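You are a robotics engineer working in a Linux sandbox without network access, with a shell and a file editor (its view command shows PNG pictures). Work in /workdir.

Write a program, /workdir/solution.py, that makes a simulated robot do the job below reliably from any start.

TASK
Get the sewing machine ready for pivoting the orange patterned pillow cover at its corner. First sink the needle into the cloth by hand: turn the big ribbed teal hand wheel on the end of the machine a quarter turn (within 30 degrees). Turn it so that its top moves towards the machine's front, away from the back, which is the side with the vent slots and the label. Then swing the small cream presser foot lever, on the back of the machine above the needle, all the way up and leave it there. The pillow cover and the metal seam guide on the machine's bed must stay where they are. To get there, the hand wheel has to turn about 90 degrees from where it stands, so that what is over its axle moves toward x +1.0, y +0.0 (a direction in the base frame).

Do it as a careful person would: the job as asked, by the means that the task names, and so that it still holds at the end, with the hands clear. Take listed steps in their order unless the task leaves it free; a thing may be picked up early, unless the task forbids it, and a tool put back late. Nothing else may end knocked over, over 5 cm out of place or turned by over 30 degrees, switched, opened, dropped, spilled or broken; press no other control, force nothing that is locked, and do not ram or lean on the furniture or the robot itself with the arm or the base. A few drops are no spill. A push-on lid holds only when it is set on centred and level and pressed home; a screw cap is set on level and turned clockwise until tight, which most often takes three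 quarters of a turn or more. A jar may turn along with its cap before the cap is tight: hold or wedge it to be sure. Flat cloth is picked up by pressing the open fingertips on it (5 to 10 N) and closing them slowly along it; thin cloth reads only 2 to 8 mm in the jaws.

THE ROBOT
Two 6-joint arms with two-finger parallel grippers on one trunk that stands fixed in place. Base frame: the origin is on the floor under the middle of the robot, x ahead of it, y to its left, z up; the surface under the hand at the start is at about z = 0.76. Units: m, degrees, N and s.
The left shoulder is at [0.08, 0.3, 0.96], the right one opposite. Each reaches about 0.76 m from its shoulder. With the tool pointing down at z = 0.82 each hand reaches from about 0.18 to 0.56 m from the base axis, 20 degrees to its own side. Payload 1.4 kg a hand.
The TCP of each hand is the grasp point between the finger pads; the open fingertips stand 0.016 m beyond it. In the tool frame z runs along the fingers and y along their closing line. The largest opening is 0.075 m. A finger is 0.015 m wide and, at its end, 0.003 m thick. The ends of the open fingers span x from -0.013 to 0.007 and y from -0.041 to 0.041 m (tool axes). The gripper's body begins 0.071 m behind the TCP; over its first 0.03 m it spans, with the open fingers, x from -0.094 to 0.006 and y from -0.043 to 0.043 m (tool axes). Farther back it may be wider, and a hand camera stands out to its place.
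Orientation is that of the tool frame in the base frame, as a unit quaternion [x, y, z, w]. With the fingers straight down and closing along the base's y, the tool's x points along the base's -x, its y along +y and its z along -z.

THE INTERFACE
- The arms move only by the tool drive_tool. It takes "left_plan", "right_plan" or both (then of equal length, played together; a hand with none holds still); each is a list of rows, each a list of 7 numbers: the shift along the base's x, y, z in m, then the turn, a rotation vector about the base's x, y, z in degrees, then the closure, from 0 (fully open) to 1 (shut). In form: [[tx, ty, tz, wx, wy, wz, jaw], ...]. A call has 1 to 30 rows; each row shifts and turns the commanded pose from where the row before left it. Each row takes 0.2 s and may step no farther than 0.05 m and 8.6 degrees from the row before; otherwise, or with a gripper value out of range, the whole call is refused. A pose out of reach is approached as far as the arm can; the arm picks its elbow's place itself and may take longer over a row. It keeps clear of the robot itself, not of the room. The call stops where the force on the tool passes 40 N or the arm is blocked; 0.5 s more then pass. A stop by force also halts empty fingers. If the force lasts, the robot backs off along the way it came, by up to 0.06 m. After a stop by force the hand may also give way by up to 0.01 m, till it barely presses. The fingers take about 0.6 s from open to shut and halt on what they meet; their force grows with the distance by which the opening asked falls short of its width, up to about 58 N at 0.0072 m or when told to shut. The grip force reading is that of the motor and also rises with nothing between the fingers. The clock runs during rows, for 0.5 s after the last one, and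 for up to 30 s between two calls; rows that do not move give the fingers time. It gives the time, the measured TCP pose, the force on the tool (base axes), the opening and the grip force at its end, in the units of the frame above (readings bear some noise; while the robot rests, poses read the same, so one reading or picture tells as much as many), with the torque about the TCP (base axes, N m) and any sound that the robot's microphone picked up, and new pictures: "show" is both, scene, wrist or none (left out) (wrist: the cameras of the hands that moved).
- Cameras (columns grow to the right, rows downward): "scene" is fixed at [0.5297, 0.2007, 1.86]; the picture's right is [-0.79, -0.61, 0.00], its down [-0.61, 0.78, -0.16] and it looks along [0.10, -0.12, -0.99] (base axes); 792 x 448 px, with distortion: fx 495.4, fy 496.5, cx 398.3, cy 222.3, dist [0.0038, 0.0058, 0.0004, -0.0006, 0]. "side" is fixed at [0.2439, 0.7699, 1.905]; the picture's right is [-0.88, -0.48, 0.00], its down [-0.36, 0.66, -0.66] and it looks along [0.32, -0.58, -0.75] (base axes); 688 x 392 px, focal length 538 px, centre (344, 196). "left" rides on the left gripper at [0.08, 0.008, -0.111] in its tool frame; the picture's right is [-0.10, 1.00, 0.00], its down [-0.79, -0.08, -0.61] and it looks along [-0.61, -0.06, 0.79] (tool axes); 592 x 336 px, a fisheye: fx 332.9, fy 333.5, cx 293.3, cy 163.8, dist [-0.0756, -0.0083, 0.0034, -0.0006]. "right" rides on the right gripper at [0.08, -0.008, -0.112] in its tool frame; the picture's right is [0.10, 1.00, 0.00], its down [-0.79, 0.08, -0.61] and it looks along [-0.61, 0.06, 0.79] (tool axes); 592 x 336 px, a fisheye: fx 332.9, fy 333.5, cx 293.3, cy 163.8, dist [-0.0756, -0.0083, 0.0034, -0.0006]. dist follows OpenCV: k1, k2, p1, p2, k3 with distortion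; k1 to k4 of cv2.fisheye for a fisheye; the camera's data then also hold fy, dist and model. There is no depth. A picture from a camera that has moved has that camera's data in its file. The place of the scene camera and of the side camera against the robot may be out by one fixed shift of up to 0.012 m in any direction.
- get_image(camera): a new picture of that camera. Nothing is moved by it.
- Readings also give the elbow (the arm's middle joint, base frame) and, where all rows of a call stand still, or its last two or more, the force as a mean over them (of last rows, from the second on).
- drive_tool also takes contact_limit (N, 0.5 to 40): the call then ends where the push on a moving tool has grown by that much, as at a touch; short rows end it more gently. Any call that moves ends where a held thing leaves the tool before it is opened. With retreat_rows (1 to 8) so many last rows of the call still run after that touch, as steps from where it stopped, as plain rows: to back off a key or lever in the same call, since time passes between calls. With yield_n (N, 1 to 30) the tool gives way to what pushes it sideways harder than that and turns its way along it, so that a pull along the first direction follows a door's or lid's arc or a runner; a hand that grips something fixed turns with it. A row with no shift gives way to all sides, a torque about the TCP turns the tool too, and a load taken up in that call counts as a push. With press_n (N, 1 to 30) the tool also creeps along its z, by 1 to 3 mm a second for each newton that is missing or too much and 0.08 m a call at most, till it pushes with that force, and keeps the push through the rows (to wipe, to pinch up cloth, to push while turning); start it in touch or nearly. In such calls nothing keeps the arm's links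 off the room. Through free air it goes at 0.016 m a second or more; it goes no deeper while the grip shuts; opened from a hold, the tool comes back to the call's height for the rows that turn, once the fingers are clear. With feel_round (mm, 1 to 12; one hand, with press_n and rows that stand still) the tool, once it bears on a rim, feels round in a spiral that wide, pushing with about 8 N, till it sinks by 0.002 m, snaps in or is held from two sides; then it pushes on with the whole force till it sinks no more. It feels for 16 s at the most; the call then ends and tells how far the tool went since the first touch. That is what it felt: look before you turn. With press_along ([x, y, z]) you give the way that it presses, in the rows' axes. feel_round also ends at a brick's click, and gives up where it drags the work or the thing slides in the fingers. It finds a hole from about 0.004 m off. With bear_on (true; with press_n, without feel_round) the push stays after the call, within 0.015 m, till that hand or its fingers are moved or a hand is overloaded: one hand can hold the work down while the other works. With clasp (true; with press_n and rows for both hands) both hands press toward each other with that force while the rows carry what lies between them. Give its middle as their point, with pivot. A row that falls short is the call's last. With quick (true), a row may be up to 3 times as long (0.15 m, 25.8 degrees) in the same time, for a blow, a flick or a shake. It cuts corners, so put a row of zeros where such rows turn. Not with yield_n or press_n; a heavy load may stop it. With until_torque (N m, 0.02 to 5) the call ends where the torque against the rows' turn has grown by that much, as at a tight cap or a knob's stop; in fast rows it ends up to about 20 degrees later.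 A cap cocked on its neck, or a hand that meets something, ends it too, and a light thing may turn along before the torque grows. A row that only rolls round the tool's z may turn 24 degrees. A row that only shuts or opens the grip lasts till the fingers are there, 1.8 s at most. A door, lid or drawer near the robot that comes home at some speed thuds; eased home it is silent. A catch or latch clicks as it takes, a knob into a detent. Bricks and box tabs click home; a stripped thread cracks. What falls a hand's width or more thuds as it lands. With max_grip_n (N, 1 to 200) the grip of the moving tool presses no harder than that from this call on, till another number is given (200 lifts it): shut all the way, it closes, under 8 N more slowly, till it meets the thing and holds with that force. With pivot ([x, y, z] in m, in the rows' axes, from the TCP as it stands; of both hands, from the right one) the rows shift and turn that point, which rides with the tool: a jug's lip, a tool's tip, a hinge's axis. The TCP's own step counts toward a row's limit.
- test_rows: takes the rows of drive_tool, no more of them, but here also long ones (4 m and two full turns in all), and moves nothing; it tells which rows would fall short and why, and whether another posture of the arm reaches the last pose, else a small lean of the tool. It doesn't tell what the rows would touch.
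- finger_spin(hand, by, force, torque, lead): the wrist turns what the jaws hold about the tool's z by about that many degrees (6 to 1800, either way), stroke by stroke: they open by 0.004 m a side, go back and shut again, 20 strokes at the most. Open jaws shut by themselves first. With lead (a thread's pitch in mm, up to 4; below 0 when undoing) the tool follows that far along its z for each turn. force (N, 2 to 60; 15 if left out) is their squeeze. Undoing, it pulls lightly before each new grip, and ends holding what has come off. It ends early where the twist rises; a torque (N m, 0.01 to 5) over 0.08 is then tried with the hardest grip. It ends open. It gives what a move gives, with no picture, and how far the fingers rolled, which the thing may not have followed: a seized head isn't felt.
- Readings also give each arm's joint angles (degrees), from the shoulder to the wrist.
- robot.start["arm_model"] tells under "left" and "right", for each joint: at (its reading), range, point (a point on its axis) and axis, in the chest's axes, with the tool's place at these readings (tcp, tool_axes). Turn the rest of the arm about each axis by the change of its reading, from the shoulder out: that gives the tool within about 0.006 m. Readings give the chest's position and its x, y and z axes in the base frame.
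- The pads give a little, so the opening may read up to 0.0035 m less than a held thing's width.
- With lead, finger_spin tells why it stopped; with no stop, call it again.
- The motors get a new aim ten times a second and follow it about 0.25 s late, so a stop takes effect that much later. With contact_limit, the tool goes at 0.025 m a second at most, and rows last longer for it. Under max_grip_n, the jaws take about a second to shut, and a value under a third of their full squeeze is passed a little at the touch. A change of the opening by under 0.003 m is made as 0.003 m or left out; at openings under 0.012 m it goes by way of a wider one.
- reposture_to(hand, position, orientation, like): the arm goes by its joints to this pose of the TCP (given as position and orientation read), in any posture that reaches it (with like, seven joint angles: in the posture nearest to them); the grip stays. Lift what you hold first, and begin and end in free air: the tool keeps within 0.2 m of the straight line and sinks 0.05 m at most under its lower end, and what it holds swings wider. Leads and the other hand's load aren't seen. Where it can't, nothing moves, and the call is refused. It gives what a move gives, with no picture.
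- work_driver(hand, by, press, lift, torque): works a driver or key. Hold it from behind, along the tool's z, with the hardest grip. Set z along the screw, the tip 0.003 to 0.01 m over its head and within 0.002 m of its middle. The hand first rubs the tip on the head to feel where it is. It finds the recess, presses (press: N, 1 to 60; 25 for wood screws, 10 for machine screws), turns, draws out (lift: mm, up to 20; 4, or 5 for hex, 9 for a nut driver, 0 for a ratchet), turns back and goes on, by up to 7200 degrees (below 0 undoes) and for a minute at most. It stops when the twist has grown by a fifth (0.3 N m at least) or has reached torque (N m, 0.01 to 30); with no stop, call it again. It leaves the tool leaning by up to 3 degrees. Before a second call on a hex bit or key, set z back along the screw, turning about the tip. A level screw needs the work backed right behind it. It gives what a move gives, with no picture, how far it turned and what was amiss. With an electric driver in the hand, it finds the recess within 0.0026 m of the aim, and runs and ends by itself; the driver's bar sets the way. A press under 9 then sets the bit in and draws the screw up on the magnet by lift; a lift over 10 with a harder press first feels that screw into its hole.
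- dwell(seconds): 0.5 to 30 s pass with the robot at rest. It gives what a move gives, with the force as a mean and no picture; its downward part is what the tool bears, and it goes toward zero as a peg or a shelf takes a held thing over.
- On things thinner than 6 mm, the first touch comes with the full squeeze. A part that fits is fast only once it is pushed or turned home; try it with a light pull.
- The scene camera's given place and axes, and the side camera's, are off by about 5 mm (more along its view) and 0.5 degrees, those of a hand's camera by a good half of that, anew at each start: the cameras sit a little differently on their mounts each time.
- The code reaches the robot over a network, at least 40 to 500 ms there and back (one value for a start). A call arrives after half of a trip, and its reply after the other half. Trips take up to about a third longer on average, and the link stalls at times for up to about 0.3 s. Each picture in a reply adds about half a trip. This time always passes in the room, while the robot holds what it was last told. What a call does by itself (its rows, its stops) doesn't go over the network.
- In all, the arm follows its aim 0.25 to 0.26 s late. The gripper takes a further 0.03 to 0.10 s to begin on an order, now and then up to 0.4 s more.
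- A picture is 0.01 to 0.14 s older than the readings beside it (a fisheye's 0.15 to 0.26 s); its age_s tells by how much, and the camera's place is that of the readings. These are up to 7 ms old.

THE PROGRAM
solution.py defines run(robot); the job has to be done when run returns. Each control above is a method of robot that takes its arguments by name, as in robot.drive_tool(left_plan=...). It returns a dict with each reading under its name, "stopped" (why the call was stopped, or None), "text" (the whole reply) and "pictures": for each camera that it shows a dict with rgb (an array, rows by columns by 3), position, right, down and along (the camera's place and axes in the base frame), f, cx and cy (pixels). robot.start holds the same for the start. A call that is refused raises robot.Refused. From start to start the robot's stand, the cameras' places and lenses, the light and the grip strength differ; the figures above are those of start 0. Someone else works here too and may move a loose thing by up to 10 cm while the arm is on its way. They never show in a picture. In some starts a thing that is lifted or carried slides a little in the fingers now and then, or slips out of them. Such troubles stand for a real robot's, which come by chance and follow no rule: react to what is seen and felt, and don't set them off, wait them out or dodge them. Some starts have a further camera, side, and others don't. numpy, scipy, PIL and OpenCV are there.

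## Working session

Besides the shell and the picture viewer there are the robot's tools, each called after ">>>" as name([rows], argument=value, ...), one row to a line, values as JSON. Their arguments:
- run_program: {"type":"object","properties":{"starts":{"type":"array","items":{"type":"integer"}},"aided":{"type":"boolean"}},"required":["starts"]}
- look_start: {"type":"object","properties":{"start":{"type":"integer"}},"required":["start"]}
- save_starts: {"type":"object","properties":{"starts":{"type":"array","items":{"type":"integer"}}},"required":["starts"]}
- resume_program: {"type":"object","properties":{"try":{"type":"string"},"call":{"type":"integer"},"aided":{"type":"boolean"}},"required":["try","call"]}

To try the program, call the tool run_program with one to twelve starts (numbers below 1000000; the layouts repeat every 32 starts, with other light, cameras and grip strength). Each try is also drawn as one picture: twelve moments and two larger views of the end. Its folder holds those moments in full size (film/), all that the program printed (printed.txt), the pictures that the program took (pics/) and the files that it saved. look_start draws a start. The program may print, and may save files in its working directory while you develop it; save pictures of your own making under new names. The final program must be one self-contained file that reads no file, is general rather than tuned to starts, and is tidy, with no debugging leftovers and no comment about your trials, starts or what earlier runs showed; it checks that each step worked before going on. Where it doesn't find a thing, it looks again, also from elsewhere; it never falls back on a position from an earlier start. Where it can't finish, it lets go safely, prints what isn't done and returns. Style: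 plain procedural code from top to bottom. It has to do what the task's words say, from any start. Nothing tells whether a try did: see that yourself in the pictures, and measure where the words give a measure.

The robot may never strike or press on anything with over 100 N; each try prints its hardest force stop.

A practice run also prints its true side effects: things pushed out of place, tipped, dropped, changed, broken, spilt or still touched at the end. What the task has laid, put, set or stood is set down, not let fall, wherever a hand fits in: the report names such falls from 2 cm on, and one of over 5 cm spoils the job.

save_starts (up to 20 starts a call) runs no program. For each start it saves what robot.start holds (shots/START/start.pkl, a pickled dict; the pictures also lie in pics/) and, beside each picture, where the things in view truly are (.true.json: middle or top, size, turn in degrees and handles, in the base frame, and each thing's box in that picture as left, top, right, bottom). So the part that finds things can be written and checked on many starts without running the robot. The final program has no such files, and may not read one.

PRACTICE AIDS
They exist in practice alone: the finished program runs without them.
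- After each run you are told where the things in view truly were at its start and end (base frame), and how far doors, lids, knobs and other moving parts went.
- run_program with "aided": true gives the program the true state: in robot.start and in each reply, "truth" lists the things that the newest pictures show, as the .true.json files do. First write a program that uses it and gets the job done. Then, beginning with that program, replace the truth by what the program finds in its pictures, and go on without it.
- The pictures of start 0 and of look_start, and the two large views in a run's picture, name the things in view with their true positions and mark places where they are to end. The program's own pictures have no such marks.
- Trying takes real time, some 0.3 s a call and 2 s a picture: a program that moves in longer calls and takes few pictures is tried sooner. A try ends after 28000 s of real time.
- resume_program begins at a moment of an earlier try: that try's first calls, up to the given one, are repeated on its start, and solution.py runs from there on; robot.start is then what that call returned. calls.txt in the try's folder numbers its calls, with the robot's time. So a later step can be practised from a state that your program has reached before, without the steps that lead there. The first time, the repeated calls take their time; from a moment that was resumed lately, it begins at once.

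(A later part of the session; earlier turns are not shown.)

View /workdir/pics/sheet0.png

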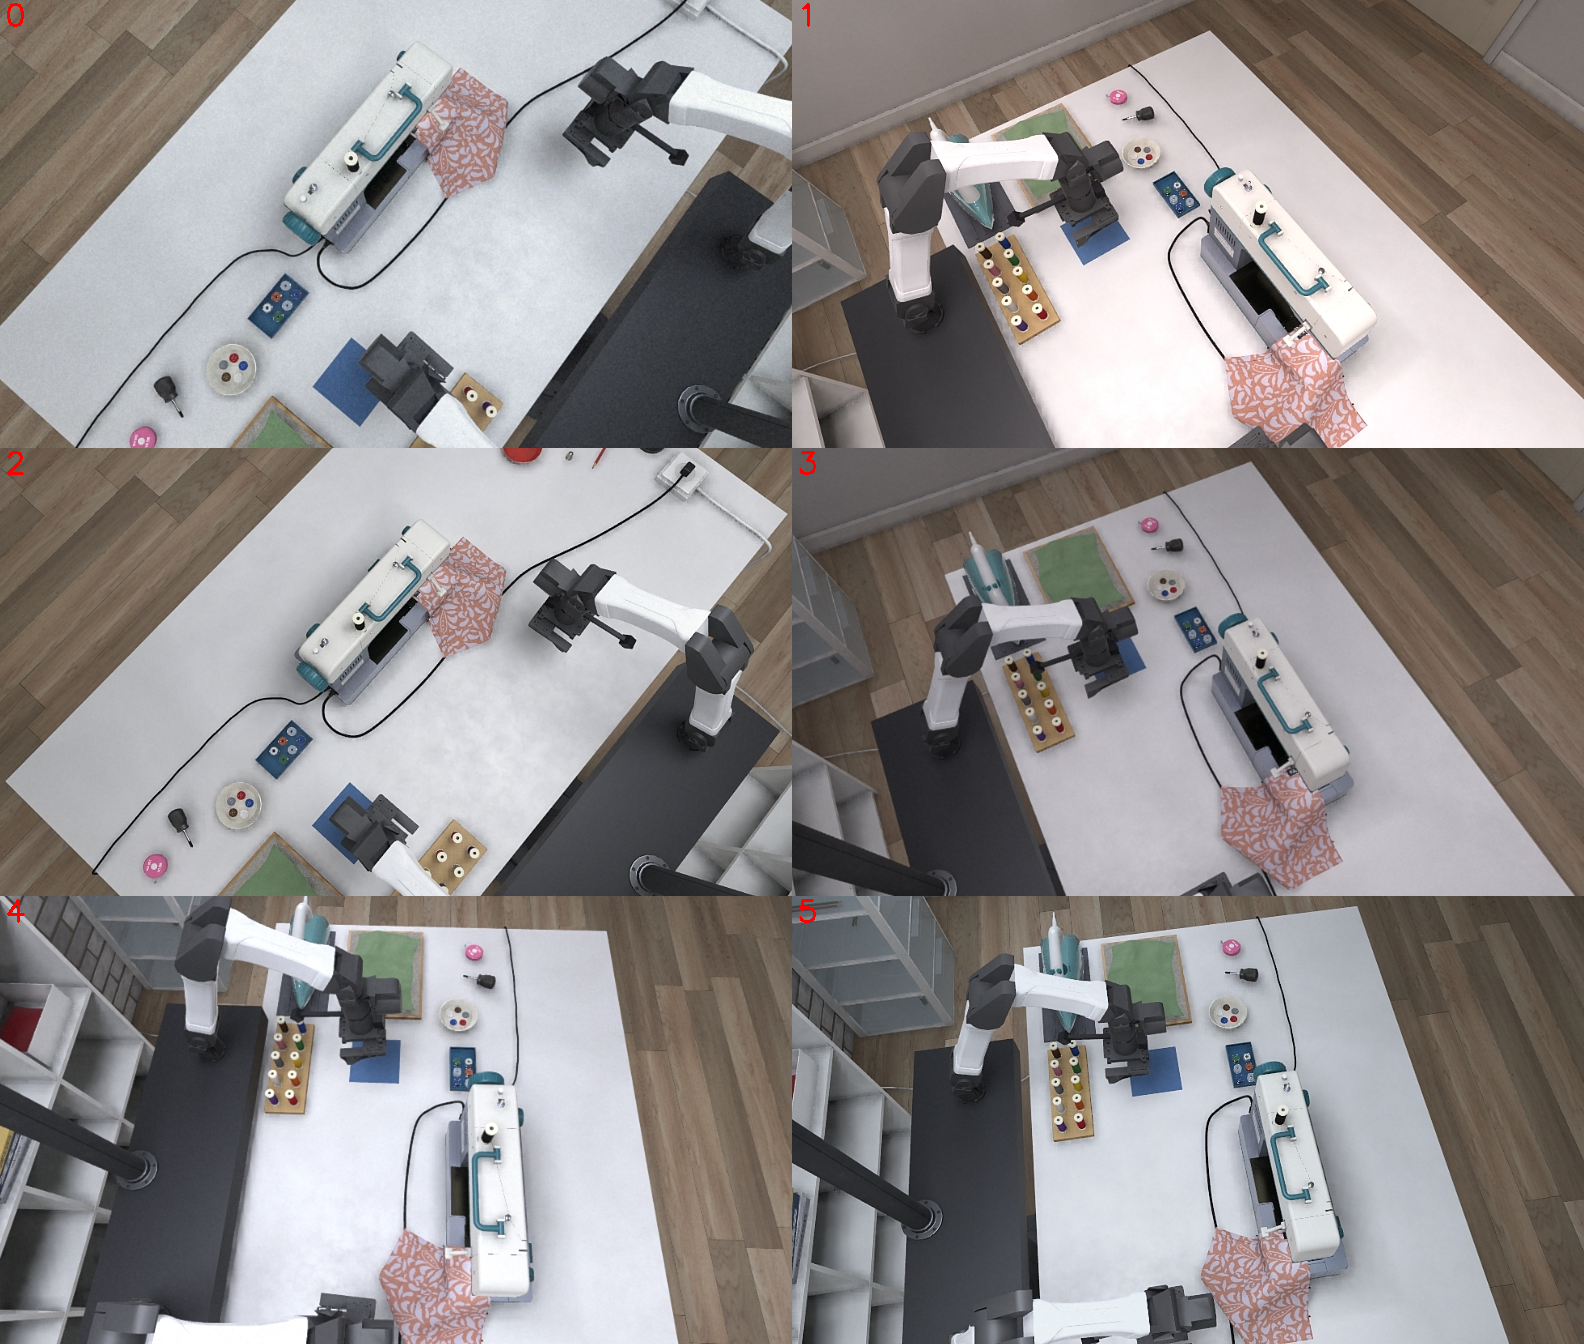

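View /workdir/pics/sheet6.png

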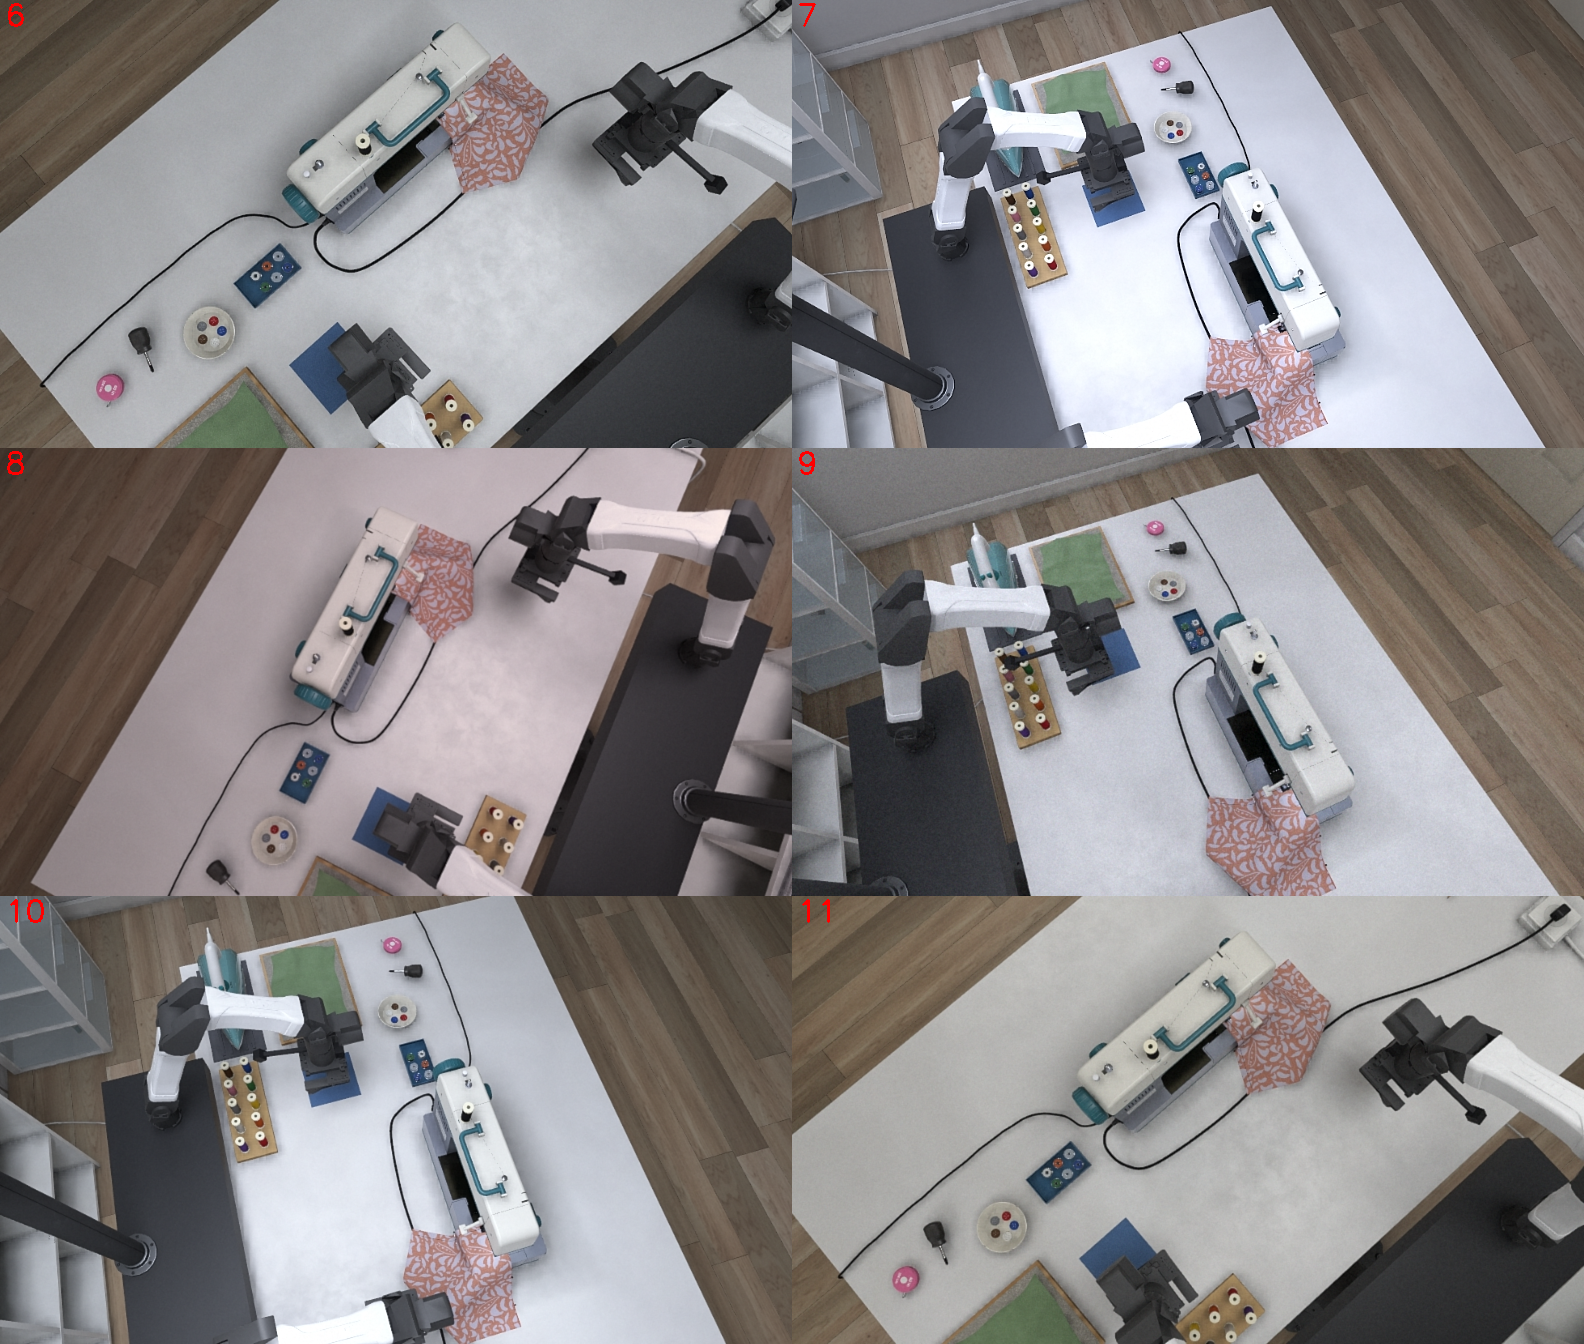

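```bash
cd /workdir; cat > kin.py <<'E'
import numpy as np, pickle
from scipy.spatial.transform import Rotation as Ro
from scipy.optimize import least_squares
S=pickle.load(open('/workdir/shots/0/start.pkl','rb'))
AM=S['arm_model']; CH=np.array(S['chest position'])
def fk(hand,q,pts=False):
    m=AM[hand]; R=np.eye(3); t=np.zeros(3); P=[]
    for a,p,ax,qi in zip(m['at'],m['point'],m['axis'],q):
        p=np.array(p); ax=np.array(ax,float)
        P.append(R@p+t+CH)
        if not ax.any(): continue
        Rj=Ro.from_rotvec(ax/np.linalg.norm(ax)*np.radians(qi-a)).as_matrix()
        t=t+R@(p-Rj@p); R=R@Rj
    pos=R@np.array(m['tcp'])+t+CH
    Rt=R@np.array(m['tool_axes']).T
    return (pos,Rt,P) if pts else (pos,Rt)
IDX=[0,1,3,4,5,6]
def ik(hand,pos,R,q0=None):
    m=AM[hand]; rng=np.array(m['range'])[IDX]
    q0=np.array(m['at'] if q0 is None else q0,float)
    def full(x):
        q=np.zeros(7); q[IDX]=x; return q
    def res(x):
        p,Rt=fk(hand,full(x))
        return np.r_[(p-pos)*1000, Ro.from_matrix(Rt@R.T).as_rotvec(degrees=True)*2]
    r=least_squares(res,np.clip(q0[IDX],rng[:,0]+.1,rng[:,1]-.1),bounds=(rng[:,0],rng[:,1]))
    return full(r.x),np.linalg.norm(r.fun[:3]),np.linalg.norm(r.fun[3:])/2
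def frame(z,x):
    z=np.array(z,float); z/=np.linalg.norm(z); x=np.array(x,float); x-=z*(x@z); x/=np.linalg.norm(x)
    return np.c_[x,np.cross(z,x),z]
if __name__=='__main__':
    np.set_printoptions(precision=1,suppress=True,linewidth=150)
    for W in ([.742,.21,1.006],[.692,.16,1.006],[.742,.16,1.006]):
        print(W)
        for sx in (-1,1):
            q=np.array([0,40,0,60,0,90,90*sx])
            for pitch in range(-60,91,15):
                a=np.radians(pitch)
                R=frame([np.cos(a),0,-np.sin(a)],[0,sx,0])
                best=min((ik('left',np.array(W),R,np.r_[q[:6],s]) for s in (-90,90)),key=lambda r:r[1]+r[2])
                print(sx,pitch,best[0],'%.1f %.1f'%best[1:])
E
python3 kin.py
python3 - <<'E'
import pickle, numpy as np, cv2, json
rows=[]
for name in ('hand wheel','presser foot lever'):
  for cam in ('scene','side'):
    ims=[]
    for i in (0,1,4,6,7):
        im=pickle.load(open(f'/workdir/shots/{i}/start.pkl','rb'))['pictures'][cam]['rgb'][:,:,::-1]
        t=[t for t in json.load(open(f'/workdir/shots/{i}/pics/000_{cam}.true.json'))['things'] if t['name']==name]
        if not t or 'box' not in t[0]: ims.append(np.zeros((320,320,3),np.uint8)); continue
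        b=t[0]['box']; c=((b[0]+b[2])/2,(b[1]+b[3])/2)
        ims.append(cv2.resize(cv2.getRectSubPix(np.ascontiguousarray(im),(80,80),c),(320,320),interpolation=cv2.INTER_CUBIC))
    rows.append(np.hstack(ims))
cv2.imwrite('/workdir/pics/zoom.png',np.vstack(rows))
E
```

```text
[0.742, 0.21, 1.006]
-1 -60 [  4.5 105.1   0.   13.8 -79.   92.8  84.7] 10.5 10.1
-1 -45 [  4.7  95.    0.   32.3 -82.4  93.3  86.7] 0.0 0.0
-1 -30 [  4.9  73.4   0.   66.8 -80.2  94.2  87.5] 0.0 0.0
-1 -15 [  5.   59.9   0.   80.  -65.   94.9  88.7] 0.0 0.0
-1 0 [  5.1  50.4   0.   82.4 -42.8  95.1  90. ] 0.0 0.0
-1 15 [  5.   46.3   0.   74.5 -15.8  94.9  91.3] 0.0 0.0
-1 30 [ 4.9 50.5  0.  53.6 16.  94.2 92.4] 0.0 0.0
-1 45 [ 4.7 67.3  0.  13.8 49.5 93.6 93.9] 4.9 4.7
-1 60 [ 4.6 66.7  0.  13.8 53.5 92.9 96.2] 16.7 16.4
-1 75 [ 4.3 66.3  0.  13.8 57.3 91.5 98.6] 28.2 28.2
-1 90 [  3.8  66.    0.   13.8  60.8  89.4 101.4] 39.4 40.1
1 -60 [ 12.3 104.6   0.   13.8 -76.5  94.9 -97.3] 13.1 12.6
1 -45 [ 13.3 103.4   0.   13.8 -71.5  99.1 -99. ] 1.6 1.5
1 -30 [ 14.   77.1   0.   58.8 -76.6 102.1 -97.1] 0.0 0.0
1 -15 [ 14.4  63.    0.   73.6 -62.1 103.9 -93.8] 0.0 0.0
1 0 [ 14.6  53.6   0.   76.3 -39.8 104.6 -90. ] 0.0 0.0
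1 15 [ 14.4  50.    0.   67.7 -12.2 103.9 -86.2] 0.0 0.0
1 30 [ 14.   56.3   0.   42.9  21.6 102.1 -82.9] 0.0 0.0
1 45 [ 13.1  68.2   0.   13.8  46.6  98.2 -83. ] 7.7 7.3
1 60 [ 12.3  67.2   0.   13.8  51.2  94.8 -84.4] 19.1 18.7
1 75 [ 11.7  66.5   0.   13.8  55.1  92.3 -85.6] 30.3 30.4
1 90 [ 11.3  66.    0.   13.8  58.7  90.5 -86.8] 41.4 42.3
[0.692, 0.16, 1.006]
-1 -60 [  9.9 109.5   0.   10.2 -88.   95.   81.2] 1.9 2.1
-1 -45 [  9.8  69.2   0.   76.6 -88.   94.9  85. ] 16.5 13.3
-1 -30 [ 11.   63.6   0.   86.4 -88.   99.3  84.8] 2.3 2.4
-1 -15 [ 11.5  52.6   0.   95.6 -73.5 101.1  87. ] 0.0 0.0
-1 0 [ 11.6  42.4   0.   97.5 -50.  101.7  90. ] 0.0 0.0
-1 15 [ 11.5  37.1   0.   90.6 -22.3 101.1  93. ] 0.0 0.0
-1 30 [11.1 38.6  0.  74.3  7.6 99.6 95.6] 0.0 0.0
-1 45 [10.6 50.6  0.  42.  42.9 97.5 97.5] 0.0 0.0
-1 60 [10.  63.7  0.  13.8 64.3 95.1 99.4] 8.5 8.8
-1 75 [  9.3  63.6   0.   13.8  67.5  92.3 101.8] 19.7 20.6
-1 90 [  8.4  63.6   0.   13.8  70.7  88.9 104.6] 30.7 32.4
1 -60 [  18.4  106.7    0.    13.8  -85.6   98.6 -104.1] 6.0 6.2
1 -45 [  19.9   96.2    0.    32.   -88.   105.1 -105.9] 5.3 3.2
1 -30 [  20.7   70.2    0.    74.6  -86.5  107.8 -100.7] 0.0 0.0
1 -15 [ 21.3  56.9   0.   86.6 -69.6 110.6 -95.8] 0.0 0.0
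1 0 [ 21.6  47.    0.   88.8 -45.8 111.6 -90. ] 0.0 0.0
1 15 [ 21.3  42.3   0.   81.3 -17.6 110.6 -84.2] 0.0 0.0
1 30 [ 20.7  45.1   0.   62.8  13.8 107.8 -79.3] 0.0 0.0
1 45 [ 19.6  65.6   0.   13.8  56.  103.6 -76.4] 1.3 1.3
1 60 [ 18.4  64.6   0.   13.8  60.2  98.4 -78. ] 12.2 12.7
1 75 [ 17.4  64.    0.   13.8  63.9  94.4 -79.3] 23.1 24.3
1 90 [ 16.6  63.5   0.   13.8  67.2  91.  -80.3] 34.1 36.1
[0.742, 0.16, 1.006]
-1 -60 [  9.2 104.6   0.   13.8 -77.5  95.1  80.9] 12.0 11.4
-1 -45 [  9.7 101.9   0.   18.  -75.3  96.8  83.1] 0.0 0.0
-1 -30 [ 10.1  75.    0.   63.3 -78.7  98.8  84.9] 0.0 0.0
-1 -15 [ 10.4  61.2   0.   77.2 -63.7 100.1  87.3] 0.0 0.0
-1 0 [ 10.5  51.8   0.   79.7 -41.5 100.5  90. ] 0.0 0.0
-1 15 [ 10.4  48.    0.   71.5 -14.2 100.1  92.7] 0.0 0.0
-1 30 [10.1 52.9  0.  49.1 18.3 98.8 95.1] 0.0 0.0
-1 45 [ 9.7 67.8  0.  13.8 47.9 97.1 97.3] 6.4 5.9
-1 60 [ 9.3 67.2  0.  13.8 52.1 95.2 99.7] 18.2 17.5
-1 75 [  8.7  66.8   0.   13.8  55.9  92.7 102.4] 29.6 29.2
-1 90 [  8.   66.6   0.   13.8  59.4  89.5 105.7] 40.7 40.9
1 -60 [  16.7  103.9    0.    13.8  -73.8   96.6 -100. ] 16.0 15.2
1 -45 [  17.8  102.6    0.    13.8  -68.4  101.6 -101.2] 4.8 4.4
1 -30 [ 18.9  81.4   0.   49.5 -72.3 106.3 -99.7] 0.0 0.0
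1 -15 [ 19.4  66.3   0.   66.7 -58.9 108.7 -95.2] 0.0 0.0
1 0 [ 19.6  56.9   0.   69.7 -36.6 109.6 -90. ] 0.0 0.0
1 15 [ 19.4  54.1   0.   60.1  -8.3 108.7 -84.8] 0.0 0.0
1 30 [ 18.9  65.4   0.   25.1  30.9 106.3 -80.3] 0.0 0.0
1 45 [ 17.7  69.1   0.   13.8  43.6 100.8 -81. ] 10.7 10.0
1 60 [ 16.7  68.    0.   13.8  48.5  96.5 -81.8] 21.8 21.1
1 75 [ 15.9  67.1   0.   13.8  52.6  93.1 -82.5] 32.9 32.6
1 90 [ 15.3  66.5   0.   13.8  56.2  90.3 -83.1] 43.8 44.3
```

View /workdir/pics/zoom.png

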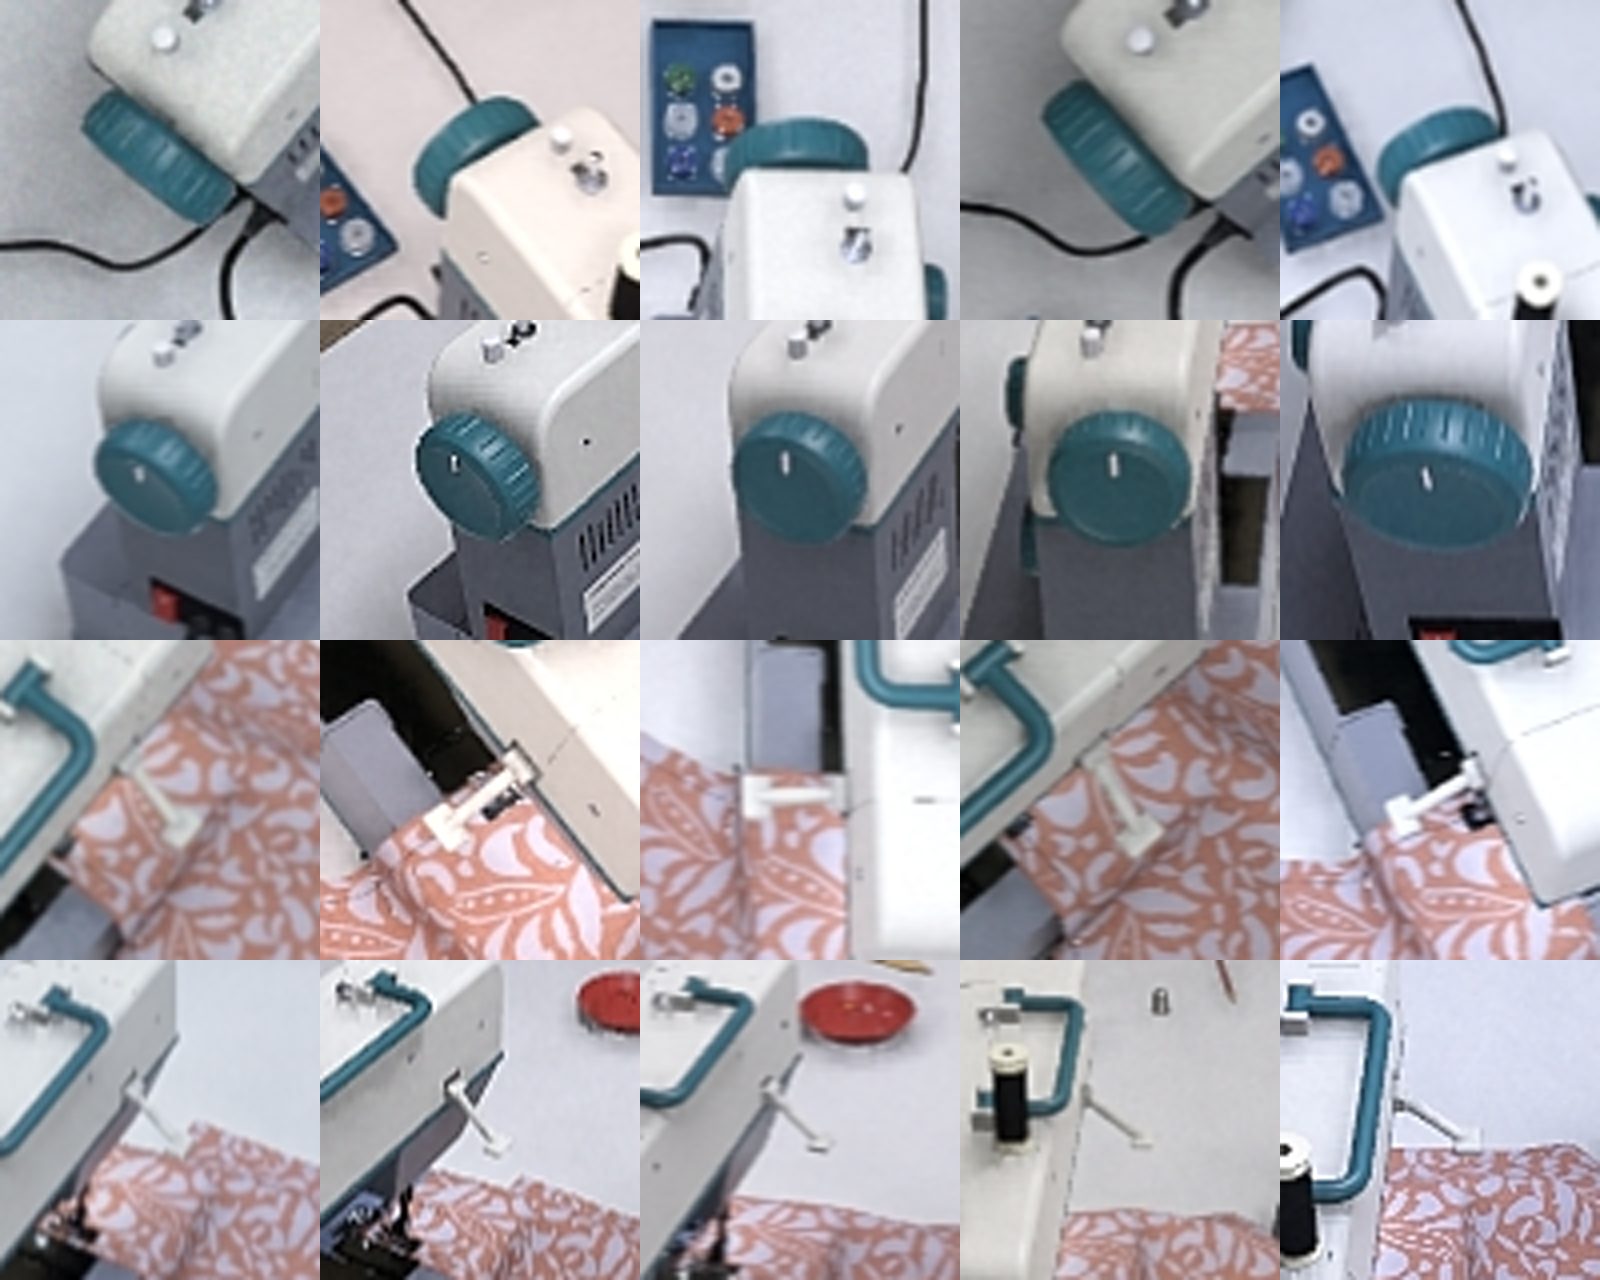

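```bash
cd /workdir; cat > common.txt <<'E'
import numpy as np, cv2, pickle
from scipy.spatial.transform import Rotation as Ro
np.set_printoptions(precision=4,suppress=True,linewidth=160)
def frame(z,x):
    z=np.array(z,float); z/=np.linalg.norm(z); x=np.array(x,float); x-=z*(x@z); x/=np.linalg.norm(x)
    return np.c_[x,np.cross(z,x),z]
def aim(pitch,yaw,side):
    R=frame([1,0,0],side)
    return Ro.from_euler('y',pitch,degrees=True).as_matrix()@Ro.from_euler('z',yaw,degrees=True).as_matrix()@R
def pose(r,h):
    return np.array(r[h+'_position']),Ro.from_quat(r[h+'_orientation']).as_matrix()
ST={}
LOG=[]
def init(robot):
    for h in ('left','right'):
        p,R=pose(robot.start,h); ST[h]=[p,R,0.]
def go(robot,h,p,R,jaw=None,step=.03,turn=7,hold=0,**kw):
    p0,R0,j=ST[h]; jaw=j if jaw is None else jaw
    d=np.array(p)-p0; w=Ro.from_matrix(R@R0.T).as_rotvec(degrees=True)
    n=int(max(1,np.ceil(np.linalg.norm(d)/step),np.ceil(np.linalg.norm(w)/turn)))
    rows=[[*(d/n),*(w/n),jaw]]*n+[[0,0,0,0,0,0,jaw]]*hold
    rows=[[float(v) for v in r] for r in rows]
    for i in range(0,len(rows),30):
        r=robot.drive_tool(**{h+'_plan':rows[i:i+30]},**kw)
    ST[h]=[np.array(p,float),R,jaw]
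    pm,Rm=pose(r,h)
    print(h,'t',r['time'],'cmd',np.array(p),'err',(pm-p)*1000,Ro.from_matrix(Rm@R.T).as_rotvec(degrees=True).round(1),'F',r[h+'_ft_force'],'T',r[h+'_ft_torque'],'w',r[h+'_gripper_width'],'q',r[h+'_joint angles'],r['stopped'])
    return r
def shot(robot,cam,tag,r=None):
    g=robot.get_image(camera=cam)
    LOG.append((tag,cam,g,r)); pickle.dump(LOG,open('log.pkl','wb'))
    return g
def truth(r,name):
    t=r['truth']
    return [x for x in t if x['name']==name][0]
E
cat common.txt > solution.py; cat >> solution.py <<'E'
def run(robot):
    init(robot)
    print(type(robot.start['truth']), str(robot.start['truth'])[:500])
    W=np.array(truth(robot.start,'hand wheel')['pivot']); L=np.array(truth(robot.start,'presser foot lever')['pivot'])
    p,R,_=ST['left']
    go(robot,'left',p+[0,0,.12],R)
    go(robot,'left',W+[-.2,.08,0],aim(0,0,[0,1,0]),hold=2)
    for k,(off,pitch,yaw) in enumerate([([-.15,.03,0],0,0),([-.09,.04,0],0,0),([-.04,.08,0],0,-15),([-.04,.08,-.03],-25,-25)]):
        r=go(robot,'left',W+off,aim(pitch,yaw,[0,1,0]),hold=2); g=shot(robot,'left','a%d'%k,r)
    print(g['text'], g.keys())
    go(robot,'left',W+[-.2,.08,0],aim(0,0,[0,1,0]))
    go(robot,'left',W+[-.2,.08,0.03],aim(0,0,[0,0,-1]))
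    go(robot,'left',W+[-.2,.04,0],aim(0,0,[0,-1,0]))
    for k,(off,pitch,yaw) in enumerate([([-.15,0,0],0,0),([-.09,0,0],0,0),([-.08,0,-.03],-20,0)]):
        r=go(robot,'left',W+off,aim(pitch,yaw,[0,-1,0]),hold=2); g=shot(robot,'left','b%d'%k,r)
    shot(robot,'side','s0'); shot(robot,'scene','s1')
    go(robot,'left',W+[-.2,.08,0],aim(0,0,[0,-1,0]))
    p,R,_=ST['right']
    go(robot,'right',p+[0,0,.12],R)
    go(robot,'right',L+[-.2,-.03,0],aim(0,0,[0,-1,0]),hold=2)
    for k,(off,pitch,yaw) in enumerate([([-.15,0,-.02],0,0),([-.09,0,-.03],0,0),([-.09,-.02,-.03],0,25)]):
        r=go(robot,'right',L+off,aim(pitch,yaw,[0,-1,0]),hold=2); g=shot(robot,'right','c%d'%k,r)
    r=go(robot,'right',L+[-.1,0,-.03],aim(0,0,[0,-1,0]),jaw=1,hold=4); g=shot(robot,'right','c3',r)
    shot(robot,'side','s2'); shot(robot,'scene','s3')
    go(robot,'right',L+[-.2,-.03,0],aim(0,0,[0,-1,0]),hold=2)
E
```

```text
(no output)
```

>>> run_program(starts=[0], aided=true)

```text
start 0: the program ran to its end; ended at 47 s after 35 calls; force stops 0; side effects: foot lever was not taken as far as it goes; picture: runs/003_start0/film.png
truly, at the start (base frame, m): hand wheel middle [0.742, 0.21, 1.006], turned to 0.0 degrees (shut 0.0, open 360.0); presser foot lever middle [0.681, -0.11, 0.957], turned to -0.0 degrees (shut 0.0, open 70.0); pillow front panel middle [0.655, -0.189, 0.792], its own corners [[0.755, -0.313, 0.761], [0.767, -0.088, 0.843], [0.59, -0.042, 0.767], [0.656, -0.204, 0.766]], 71% lying open; magnetic seam guide middle [0.742, -0.076, 0.846], turned 90.0 degrees; thread spool middle [0.304, 0.308, 0.802], turned 90.0 degrees; thread spool middle [0.304, 0.256, 0.802], turned 90.0 degrees; thread spool middle [0.304, 0.36, 0.802], turned 90.0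 degrees; thread spool middle [0.256, 0.308, 0.802], turned 90.0 degrees; thread spool middle [0.256, 0.256, 0.802], turned 90.0 degrees; thread spool middle [0.304, 0.412, 0.802], turned 90.0 degrees; thread spool middle [0.256, 0.36, 0.802], turned 90.0 degrees; thread rack middle [0.28, 0.36, 0.788], turned 90.0 degrees; practice square middle [0.5, 0.39, 0.76], its own corners [[0.565, 0.325, 0.76], [0.565, 0.455, 0.76], [0.435, 0.455, 0.76], [0.435, 0.325, 0.76]], 100% lying open; thread spool middle [0.256, 0.412, 0.802], turned 90.0 degrees; thread spool middle [0.304, 0.464, 0.802], turned 90.0 degrees; sewing machine cord middle [0.569, -0.206, 0.772]
truly, at the end (base frame, m): hand wheel middle [0.742, 0.21, 1.006], turned to 0.0 degrees (shut 0.0, open 360.0); presser foot lever middle [0.681, -0.11, 0.957], turned to -0.0 degrees (shut 0.0, open 70.0); pillow front panel middle [0.655, -0.189, 0.792], its own corners [[0.755, -0.313, 0.761], [0.767, -0.088, 0.843], [0.59, -0.042, 0.767], [0.656, -0.204, 0.766]], 71% lying open; magnetic seam guide middle [0.742, -0.076, 0.846], turned 90.0 degrees; sewing machine cord middle [0.569, -0.206, 0.772]; winder spindle middle [0.758, 0.146, 1.062], turned to -0.0 degrees (shut 0.0, open 360.0); carrying handle middle [0.715, -0.015, 1.06], turned to -0.0 degrees (shut 0.0, open 90.0); needle bar middle [0.749, -0.098, 0.895], slid to -0.0 (shut -0.018, open 0.013); presser foot middle [0.739, -0.099, 0.868], slid to -0.0009 (shut -0.002, open 0.006); practice square middle [0.5, 0.39, 0.76], its own corners [[0.565, 0.325, 0.76], [0.565, 0.455, 0.76], [0.435, 0.455, 0.76], [0.435, 0.325, 0.76]], 100% lying open; power switch middle [0.759, 0.2, 0.865], turned to 12.0 degrees (shut -12.0, open 12.0); thread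 spool middle [0.728, 0.078, 1.082], turned 90.0 degrees; stitch pattern dial middle [0.799, 0.14, 1.008], turned to -60.0 degrees (shut -60.0, open 60.0); thread tension dial middle [0.799, -0.145, 1.008], turned to 0.0 degrees (shut -80.0, open 80.0); bobbin middle [0.715, 0.328, 0.769], turned -150.0 degrees; empty bobbin middle [0.715, 0.358, 0.769], turned -110.0 degrees
truly, parts that move: hand wheel turns from 0 (shut) to 360 (open) degrees: 0 at the start, 0 to 0 on the way, 0 at the end; presser foot lever turns from 0 (shut) to 70 (open) degrees: -0 at the start, -0 to -0 on the way, -0 at the end; winder spindle turns from 0 (shut) to 360 (open) degrees: -0 at the start, -0 to -0 on the way, -0 at the end; power switch turns from -12 (shut) to 12 (open) degrees: 12 at the start, 12 to 12 on the way, 12 at the end; stitch pattern dial turns from -60 (shut) to 60 (open) degrees: -60 at the start, -60 to -60 on the way, -60 at the end; carrying handle turns from 0 (shut) to 90 (open) degrees: -0 at the start, -0 to -0 on the way, -0 at the end; presser foot slides from -2 (shut) to 6 (open) mm: -0.9 at the start, -0.9 to -0.9 on the way, -0.9 at the end; thread tension dial turns from -80 (shut) to 80 (open) degrees: 0 at the start, 0 to 0 on the way, 0 at the end
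', 'truth', 'pictures'])
left t 15.9 cmd [0.542 0.29  1.006] err [3.2 0.4 2.4] [-0.   0.9  0.2] F [4.0, 0.8, -2.2] T [0.01, -0.1, -0.08] w 0.0749 q [9.7, 16.9, 0.0, 139.6, -65.6, 99.9, -89.8] None
left t 19.1 cmd [0.542 0.29  1.036] err [ 1.1 -0.1 -4.3] [ 0.1  1.  -1.2] F [3.5, -1.8, -3.0] T [0.06, -0.1, 0.06] w 0.0749 q [1.2, 3.6, 0.0, 134.9, -47.5, 90.0, -0.1] None
left t 22.4 cmd [0.542 0.25  1.006] err [1.9 0.3 6.4] [ 0.2 -1.5 -0.4] F [1.2, 1.0, 0.2] T [0.03, 0.01, -0.05] w 0.0749 q [0.8, 17.3, 0.0, 141.3, -70.1, 90.4, 89.8] None
left t 24.1 cmd [0.592 0.21  1.006] err [-2.2  1.6  6.1] [-0.1 -1.5 -0.5] F [-4.1, 0.7, 1.1] T [0.01, -0.03, -0.04] w 0.0749 q [6.8, 24.9, 0.0, 129.1, -65.5, 96.4, 90.0] None
left t 26.0 cmd [0.652 0.21  1.006] err [-0.8 -2.6  7.5] [-0.1 -1.7 -0.4] F [-3.8, -0.6, 0.4] T [0.01, -0.06, 0.03] w 0.0749 q [6.4, 34.4, 0.0, 112.2, -58.3, 96.0, 89.9] None
left t 27.7 cmd [0.662 0.21  0.976] err [ 1.5 -2.6  4.7] [-0.3  2.6 -0.6] F [-4.7, 0.8, 5.1] T [0.0, 0.23, 0.07] w 0.0749 q [6.0, 53.8, 0.0, 105.1, -86.3, 95.3, 88.7] None
left t 30.2 cmd [0.542 0.29  1.006] err [ 3.5 -2.9  7.3] [ 0.1  0.7 -0.6] F [3.9, -1.1, -1.3] T [0.0, -0.06, 0.08] w 0.0749 q [-5.9, 15.7, 0.0, 139.8, -64.8, 83.5, 89.9] None
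right t 31.6 cmd [ 0.3956 -0.2984  1.0054] err [-0.1 -0.5 -1. ] [-0.1  0.1 -0.1] F [-5.0, 1.2, -4.0] T [-0.02, -0.05, -0.07] w 0.0749 q [0.0, 25.6, 0.0, 67.6, 87.4, 89.6, -0.2] None
right t 36.3 cmd [ 0.507 -0.14   0.979] err [-0.2  0.7  3.2] [ 0.6 -0.3  0. ] F [0.0, 0.5, 3.1] T [-0.04, 0.03, -0.03] w 0.0749 q [36.1, 27.0, 0.0, 134.8, -72.3, 126.1, -89.7] None
right t 38.0 cmd [ 0.557 -0.11   0.959] err [-1.9 -0.9  1.5] [ 0.6 -0.5  0.1] F [-2.7, -1.6, 1.6] T [0.0, -0.02, -0.04] w 0.0749 q [35.3, 38.7, 0.0, 120.3, -69.6, 125.2, -89.7] None
right t 39.9 cmd [ 0.617 -0.11   0.949] err [-3.3 -0.6  3.2] [ 0.6 -0.6  0. ] F [-4.0, -1.0, 2.2] T [0.02, -0.06, -0.03] w 0.0749 q [31.0, 46.9, 0.0, 105.9, -63.5, 121.0, -89.8] None
right t 42.0 cmd [ 0.617 -0.13   0.949] err [ 0.3  0.9 -6.7] [-0.1  0.6 -0.2] F [2.9, 1.8, -2.7] T [-0.05, 0.02, -0.08] w 0.0749 q [20.0, 42.5, 0.0, 117.4, -69.4, 85.2, -90.0] None
right t 44.5 cmd [ 0.607 -0.11   0.949] err [-0.3 -1.7  4.1] [ 0.5 -0.5  0.5] F [-3.3, -3.1, 1.8] T [0.03, -0.05, 0.05] w 0.0 q [31.3, 45.6, 0.0, 108.2, -64.3, 120.8, -89.8] None
right t 47.1 cmd [ 0.507 -0.14   0.979] err [ 3.1  0.9 -4.8] [0.1 0.3 0.5] F [2.2, 2.3, -4.4] T [0.04, -0.01, 0.01] w 0.0 q [35.7, 28.4, 0.0, 134.5, -72.4, 125.2, -89.7] None
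```

```bash
cd /workdir; ls runs runs/*; ls runs/003_start0/pics; cut -c1-260 runs/003_start0/printed.txt | head -40
```

```text
runs:
003_start0

runs/003_start0:
calls.txt
film
film.png
log.pkl
pics
printed.txt
solution.py
000_left.json
000_left.png
000_right.json
000_right.png
000_scene.json
000_scene.png
000_side.json
000_side.png
005_left.json
005_left.png
007_left.json
007_left.png
010_left.json
010_left.png
012_left.json
012_left.png
018_left.json
018_left.png
021_left.json
021_left.png
023_left.json
023_left.png
024_side.json
024_side.png
025_scene.json
025_scene.png
031_right.json
031_right.png
033_right.json
033_right.png
036_right.json
036_right.png
038_right.json
038_right.png
039_side.json
039_side.png
040_scene.json
040_scene.png
<class 'list'> [{'name': 'hand wheel', 'centre': [0.742, 0.21, 1.006], 'handles': [[0.742, 0.212, 1.006]], 'moves': 'turns', 'axis': [0.0, 1.0, 0.0], 'pivot': [0.742, 0.21, 1.006], 'now': 0.0, 'shut_open': [0.0, 360.0]}, {'name': 'presser foot lever', 'centre'
left t 1.4 cmd [0.3961 0.2977 1.0082] err [-0.4  0.  -1.7] [ 0.   0.2 -0. ] F [-5.4, -0.2, -4.1] T [0.03, -0.07, 0.0] w 0.0749 q [0.3, 25.6, 0.0, 67.1, 87.8, 89.7, -0.2] None
left t 6.1 cmd [0.542 0.29  1.006] err [ 0.7 -1.9  4.7] [-0.3 -0.3  0.3] F [-0.9, -1.0, 2.2] T [-0.04, 0.08, 0.03] w 0.0749 q [10.1, 17.1, 0.0, 140.2, -67.6, 100.4, -89.8] None
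left t 7.8 cmd [0.592 0.24  1.006] err [-1.5  2.6  4.2] [-0.5 -0.5  0.1] F [-3.1, 1.7, 1.5] T [-0.07, -0.03, 0.01] w 0.0749 q [15.6, 26.2, 0.0, 125.8, -62.5, 105.7, -89.6] None
left t 9.7 cmd [0.652 0.25  1.006] err [-2.3  0.3  4.5] [-0.4 -0.6  0.3] F [-4.2, -0.3, 1.1] T [-0.06, -0.04, 0.03] w 0.0749 q [12.6, 35.0, 0.0, 110.4, -56.0, 102.9, -89.7] None
left t 11.6 cmd [0.702 0.29  1.006] err [-2.4 -0.9  5.5] [-0.  -0.5  0.2] F [-3.8, -0.3, 1.8] T [0.0, -0.11, 0.04] w 0.0749 q [1.4, 40.6, 0.0, 100.0, -51.2, 76.7, -90.0] None
left t 13.7 cmd [0.702 0.29  0.976] err [ 2.7 -2.   3. ] [0.2 2.7 0.6] F [-3.6, -1.0, 2.4] T [-0.01, 0.14, 0.06] w 0.0749 q [-2.0, 63.5, 0.0, 89.8, -85.9, 63.7, -89.6] None
taken dict_keys(['stopped', 'text', 'taken', 'truth', 'pictures'])
left t 15.9 cmd [0.542 0.29  1.006] err [3.2 0.4 2.4] [-0.   0.9  0.2] F [4.0, 0.8, -2.2] T [0.01, -0.1, -0.08] w 0.0749 q [9.7, 16.9, 0.0, 139.6, -65.6, 99.9, -89.8] None
left t 19.1 cmd [0.542 0.29  1.036] err [ 1.1 -0.1 -4.3] [ 0.1  1.  -1.2] F [3.5, -1.8, -3.0] T [0.06, -0.1, 0.06] w 0.0749 q [1.2, 3.6, 0.0, 134.9, -47.5, 90.0, -0.1] None
left t 22.4 cmd [0.542 0.25  1.006] err [1.9 0.3 6.4] [ 0.2 -1.5 -0.4] F [1.2, 1.0, 0.2] T [0.03, 0.01, -0.05] w 0.0749 q [0.8, 17.3, 0.0, 141.3, -70.1, 90.4, 89.8] None
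left t 24.1 cmd [0.592 0.21  1.006] err [-2.2  1.6  6.1] [-0.1 -1.5 -0.5] F [-4.1, 0.7, 1.1] T [0.01, -0.03, -0.04] w 0.0749 q [6.8, 24.9, 0.0, 129.1, -65.5, 96.4, 90.0] None
left t 26.0 cmd [0.652 0.21  1.006] err [-0.8 -2.6  7.5] [-0.1 -1.7 -0.4] F [-3.8, -0.6, 0.4] T [0.01, -0.06, 0.03] w 0.0749 q [6.4, 34.4, 0.0, 112.2, -58.3, 96.0, 89.9] None
left t 27.7 cmd [0.662 0.21  0.976] err [ 1.5 -2.6  4.7] [-0.3  2.6 -0.6] F [-4.7, 0.8, 5.1] T [0.0, 0.23, 0.07] w 0.0749 q [6.0, 53.8, 0.0, 105.1, -86.3, 95.3, 88.7] None
left t 30.2 cmd [0.542 0.29  1.006] err [ 3.5 -2.9  7.3] [ 0.1  0.7 -0.6] F [3.9, -1.1, -1.3] T [0.0, -0.06, 0.08] w 0.0749 q [-5.9, 15.7, 0.0, 139.8, -64.8, 83.5, 89.9] None
right t 31.6 cmd [ 0.3956 -0.2984  1.0054] err [-0.1 -0.5 -1. ] [-0.1  0.1 -0.1] F [-5.0, 1.2, -4.0] T [-0.02, -0.05, -0.07] w 0.0749 q [0.0, 25.6, 0.0, 67.6, 87.4, 89.6, -0.2] None
right t 36.3 cmd [ 0.507 -0.14   0.979] err [-0.2  0.7  3.2] [ 0.6 -0.3  0. ] F [0.0, 0.5, 3.1] T [-0.04, 0.03, -0.03] w 0.0749 q [36.1, 27.0, 0.0, 134.8, -72.3, 126.1, -89.7] None
right t 38.0 cmd [ 0.557 -0.11   0.959] err [-1.9 -0.9  1.5] [ 0.6 -0.5  0.1] F [-2.7, -1.6, 1.6] T [0.0, -0.02, -0.04] w 0.0749 q [35.3, 38.7, 0.0, 120.3, -69.6, 125.2, -89.7] None
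right t 39.9 cmd [ 0.617 -0.11   0.949] err [-3.3 -0.6  3.2] [ 0.6 -0.6  0. ] F [-4.0, -1.0, 2.2] T [0.02, -0.06, -0.03] w 0.0749 q [31.0, 46.9, 0.0, 105.9, -63.5, 121.0, -89.8] None
right t 42.0 cmd [ 0.617 -0.13   0.949] err [ 0.3  0.9 -6.7] [-0.1  0.6 -0.2] F [2.9, 1.8, -2.7] T [-0.05, 0.02, -0.08] w 0.0749 q [20.0, 42.5, 0.0, 117.4, -69.4, 85.2, -90.0] None
right t 44.5 cmd [ 0.607 -0.11   0.949] err [-0.3 -1.7  4.1] [ 0.5 -0.5  0.5] F [-3.3, -3.1, 1.8] T [0.03, -0.05, 0.05] w 0.0 q [31.3, 45.6, 0.0, 108.2, -64.3, 120.8, -89.8] None
right t 47.1 cmd [ 0.507 -0.14   0.979] err [ 3.1  0.9 -4.8] [0.1 0.3 0.5] F [2.2, 2.3, -4.4] T [0.04, -0.01, 0.01] w 0.0 q [35.7, 28.4, 0.0, 134.5, -72.4, 125.2, -89.7] None
```

View /workdir/runs/003_start0/film.png

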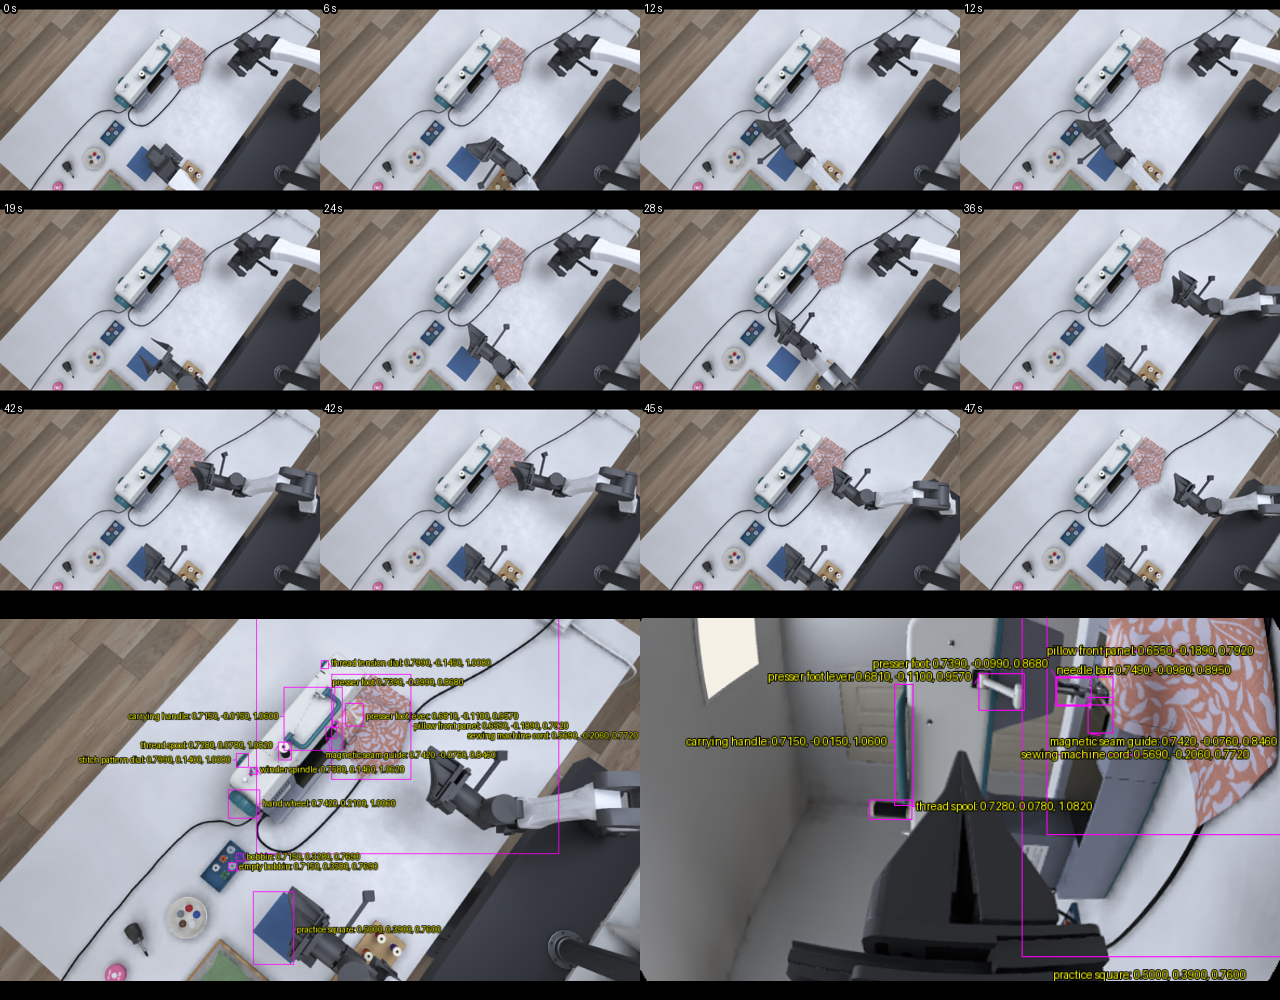

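```bash
cd /workdir; cat > sheet.py <<'E'
import sys, cv2, numpy as np, os
out=sys.argv[1]; cols=int(sys.argv[2]); sc=float(sys.argv[3]); fs=sys.argv[4:]
ims=[]
for f in fs:
    im=cv2.imread(f); im=cv2.resize(im,(int(592*sc),int(336*sc)),interpolation=cv2.INTER_CUBIC)
    cv2.putText(im,'/'.join(f.split('/')[-3::2]),(5,15),0,.45,(0,0,255),1); ims.append(im)
while len(ims)%cols: ims.append(ims[0]*0)
cv2.imwrite(out,np.vstack([np.hstack(ims[i:i+cols]) for i in range(0,len(ims),cols)]))
E
d=runs/003_start0/pics; python3 sheet.py pics/a.png 2 1.3 $d/005_left.png $d/007_left.png $d/010_left.png $d/012_left.png $d/018_left.png $d/021_left.png; python3 sheet.py pics/b.png 2 1.3 $d/031_right.png $d/033_right.png $d/036_right.png $d/038_right.png $d/024_side.png $d/039_side.png
```

```text
(no output)
```

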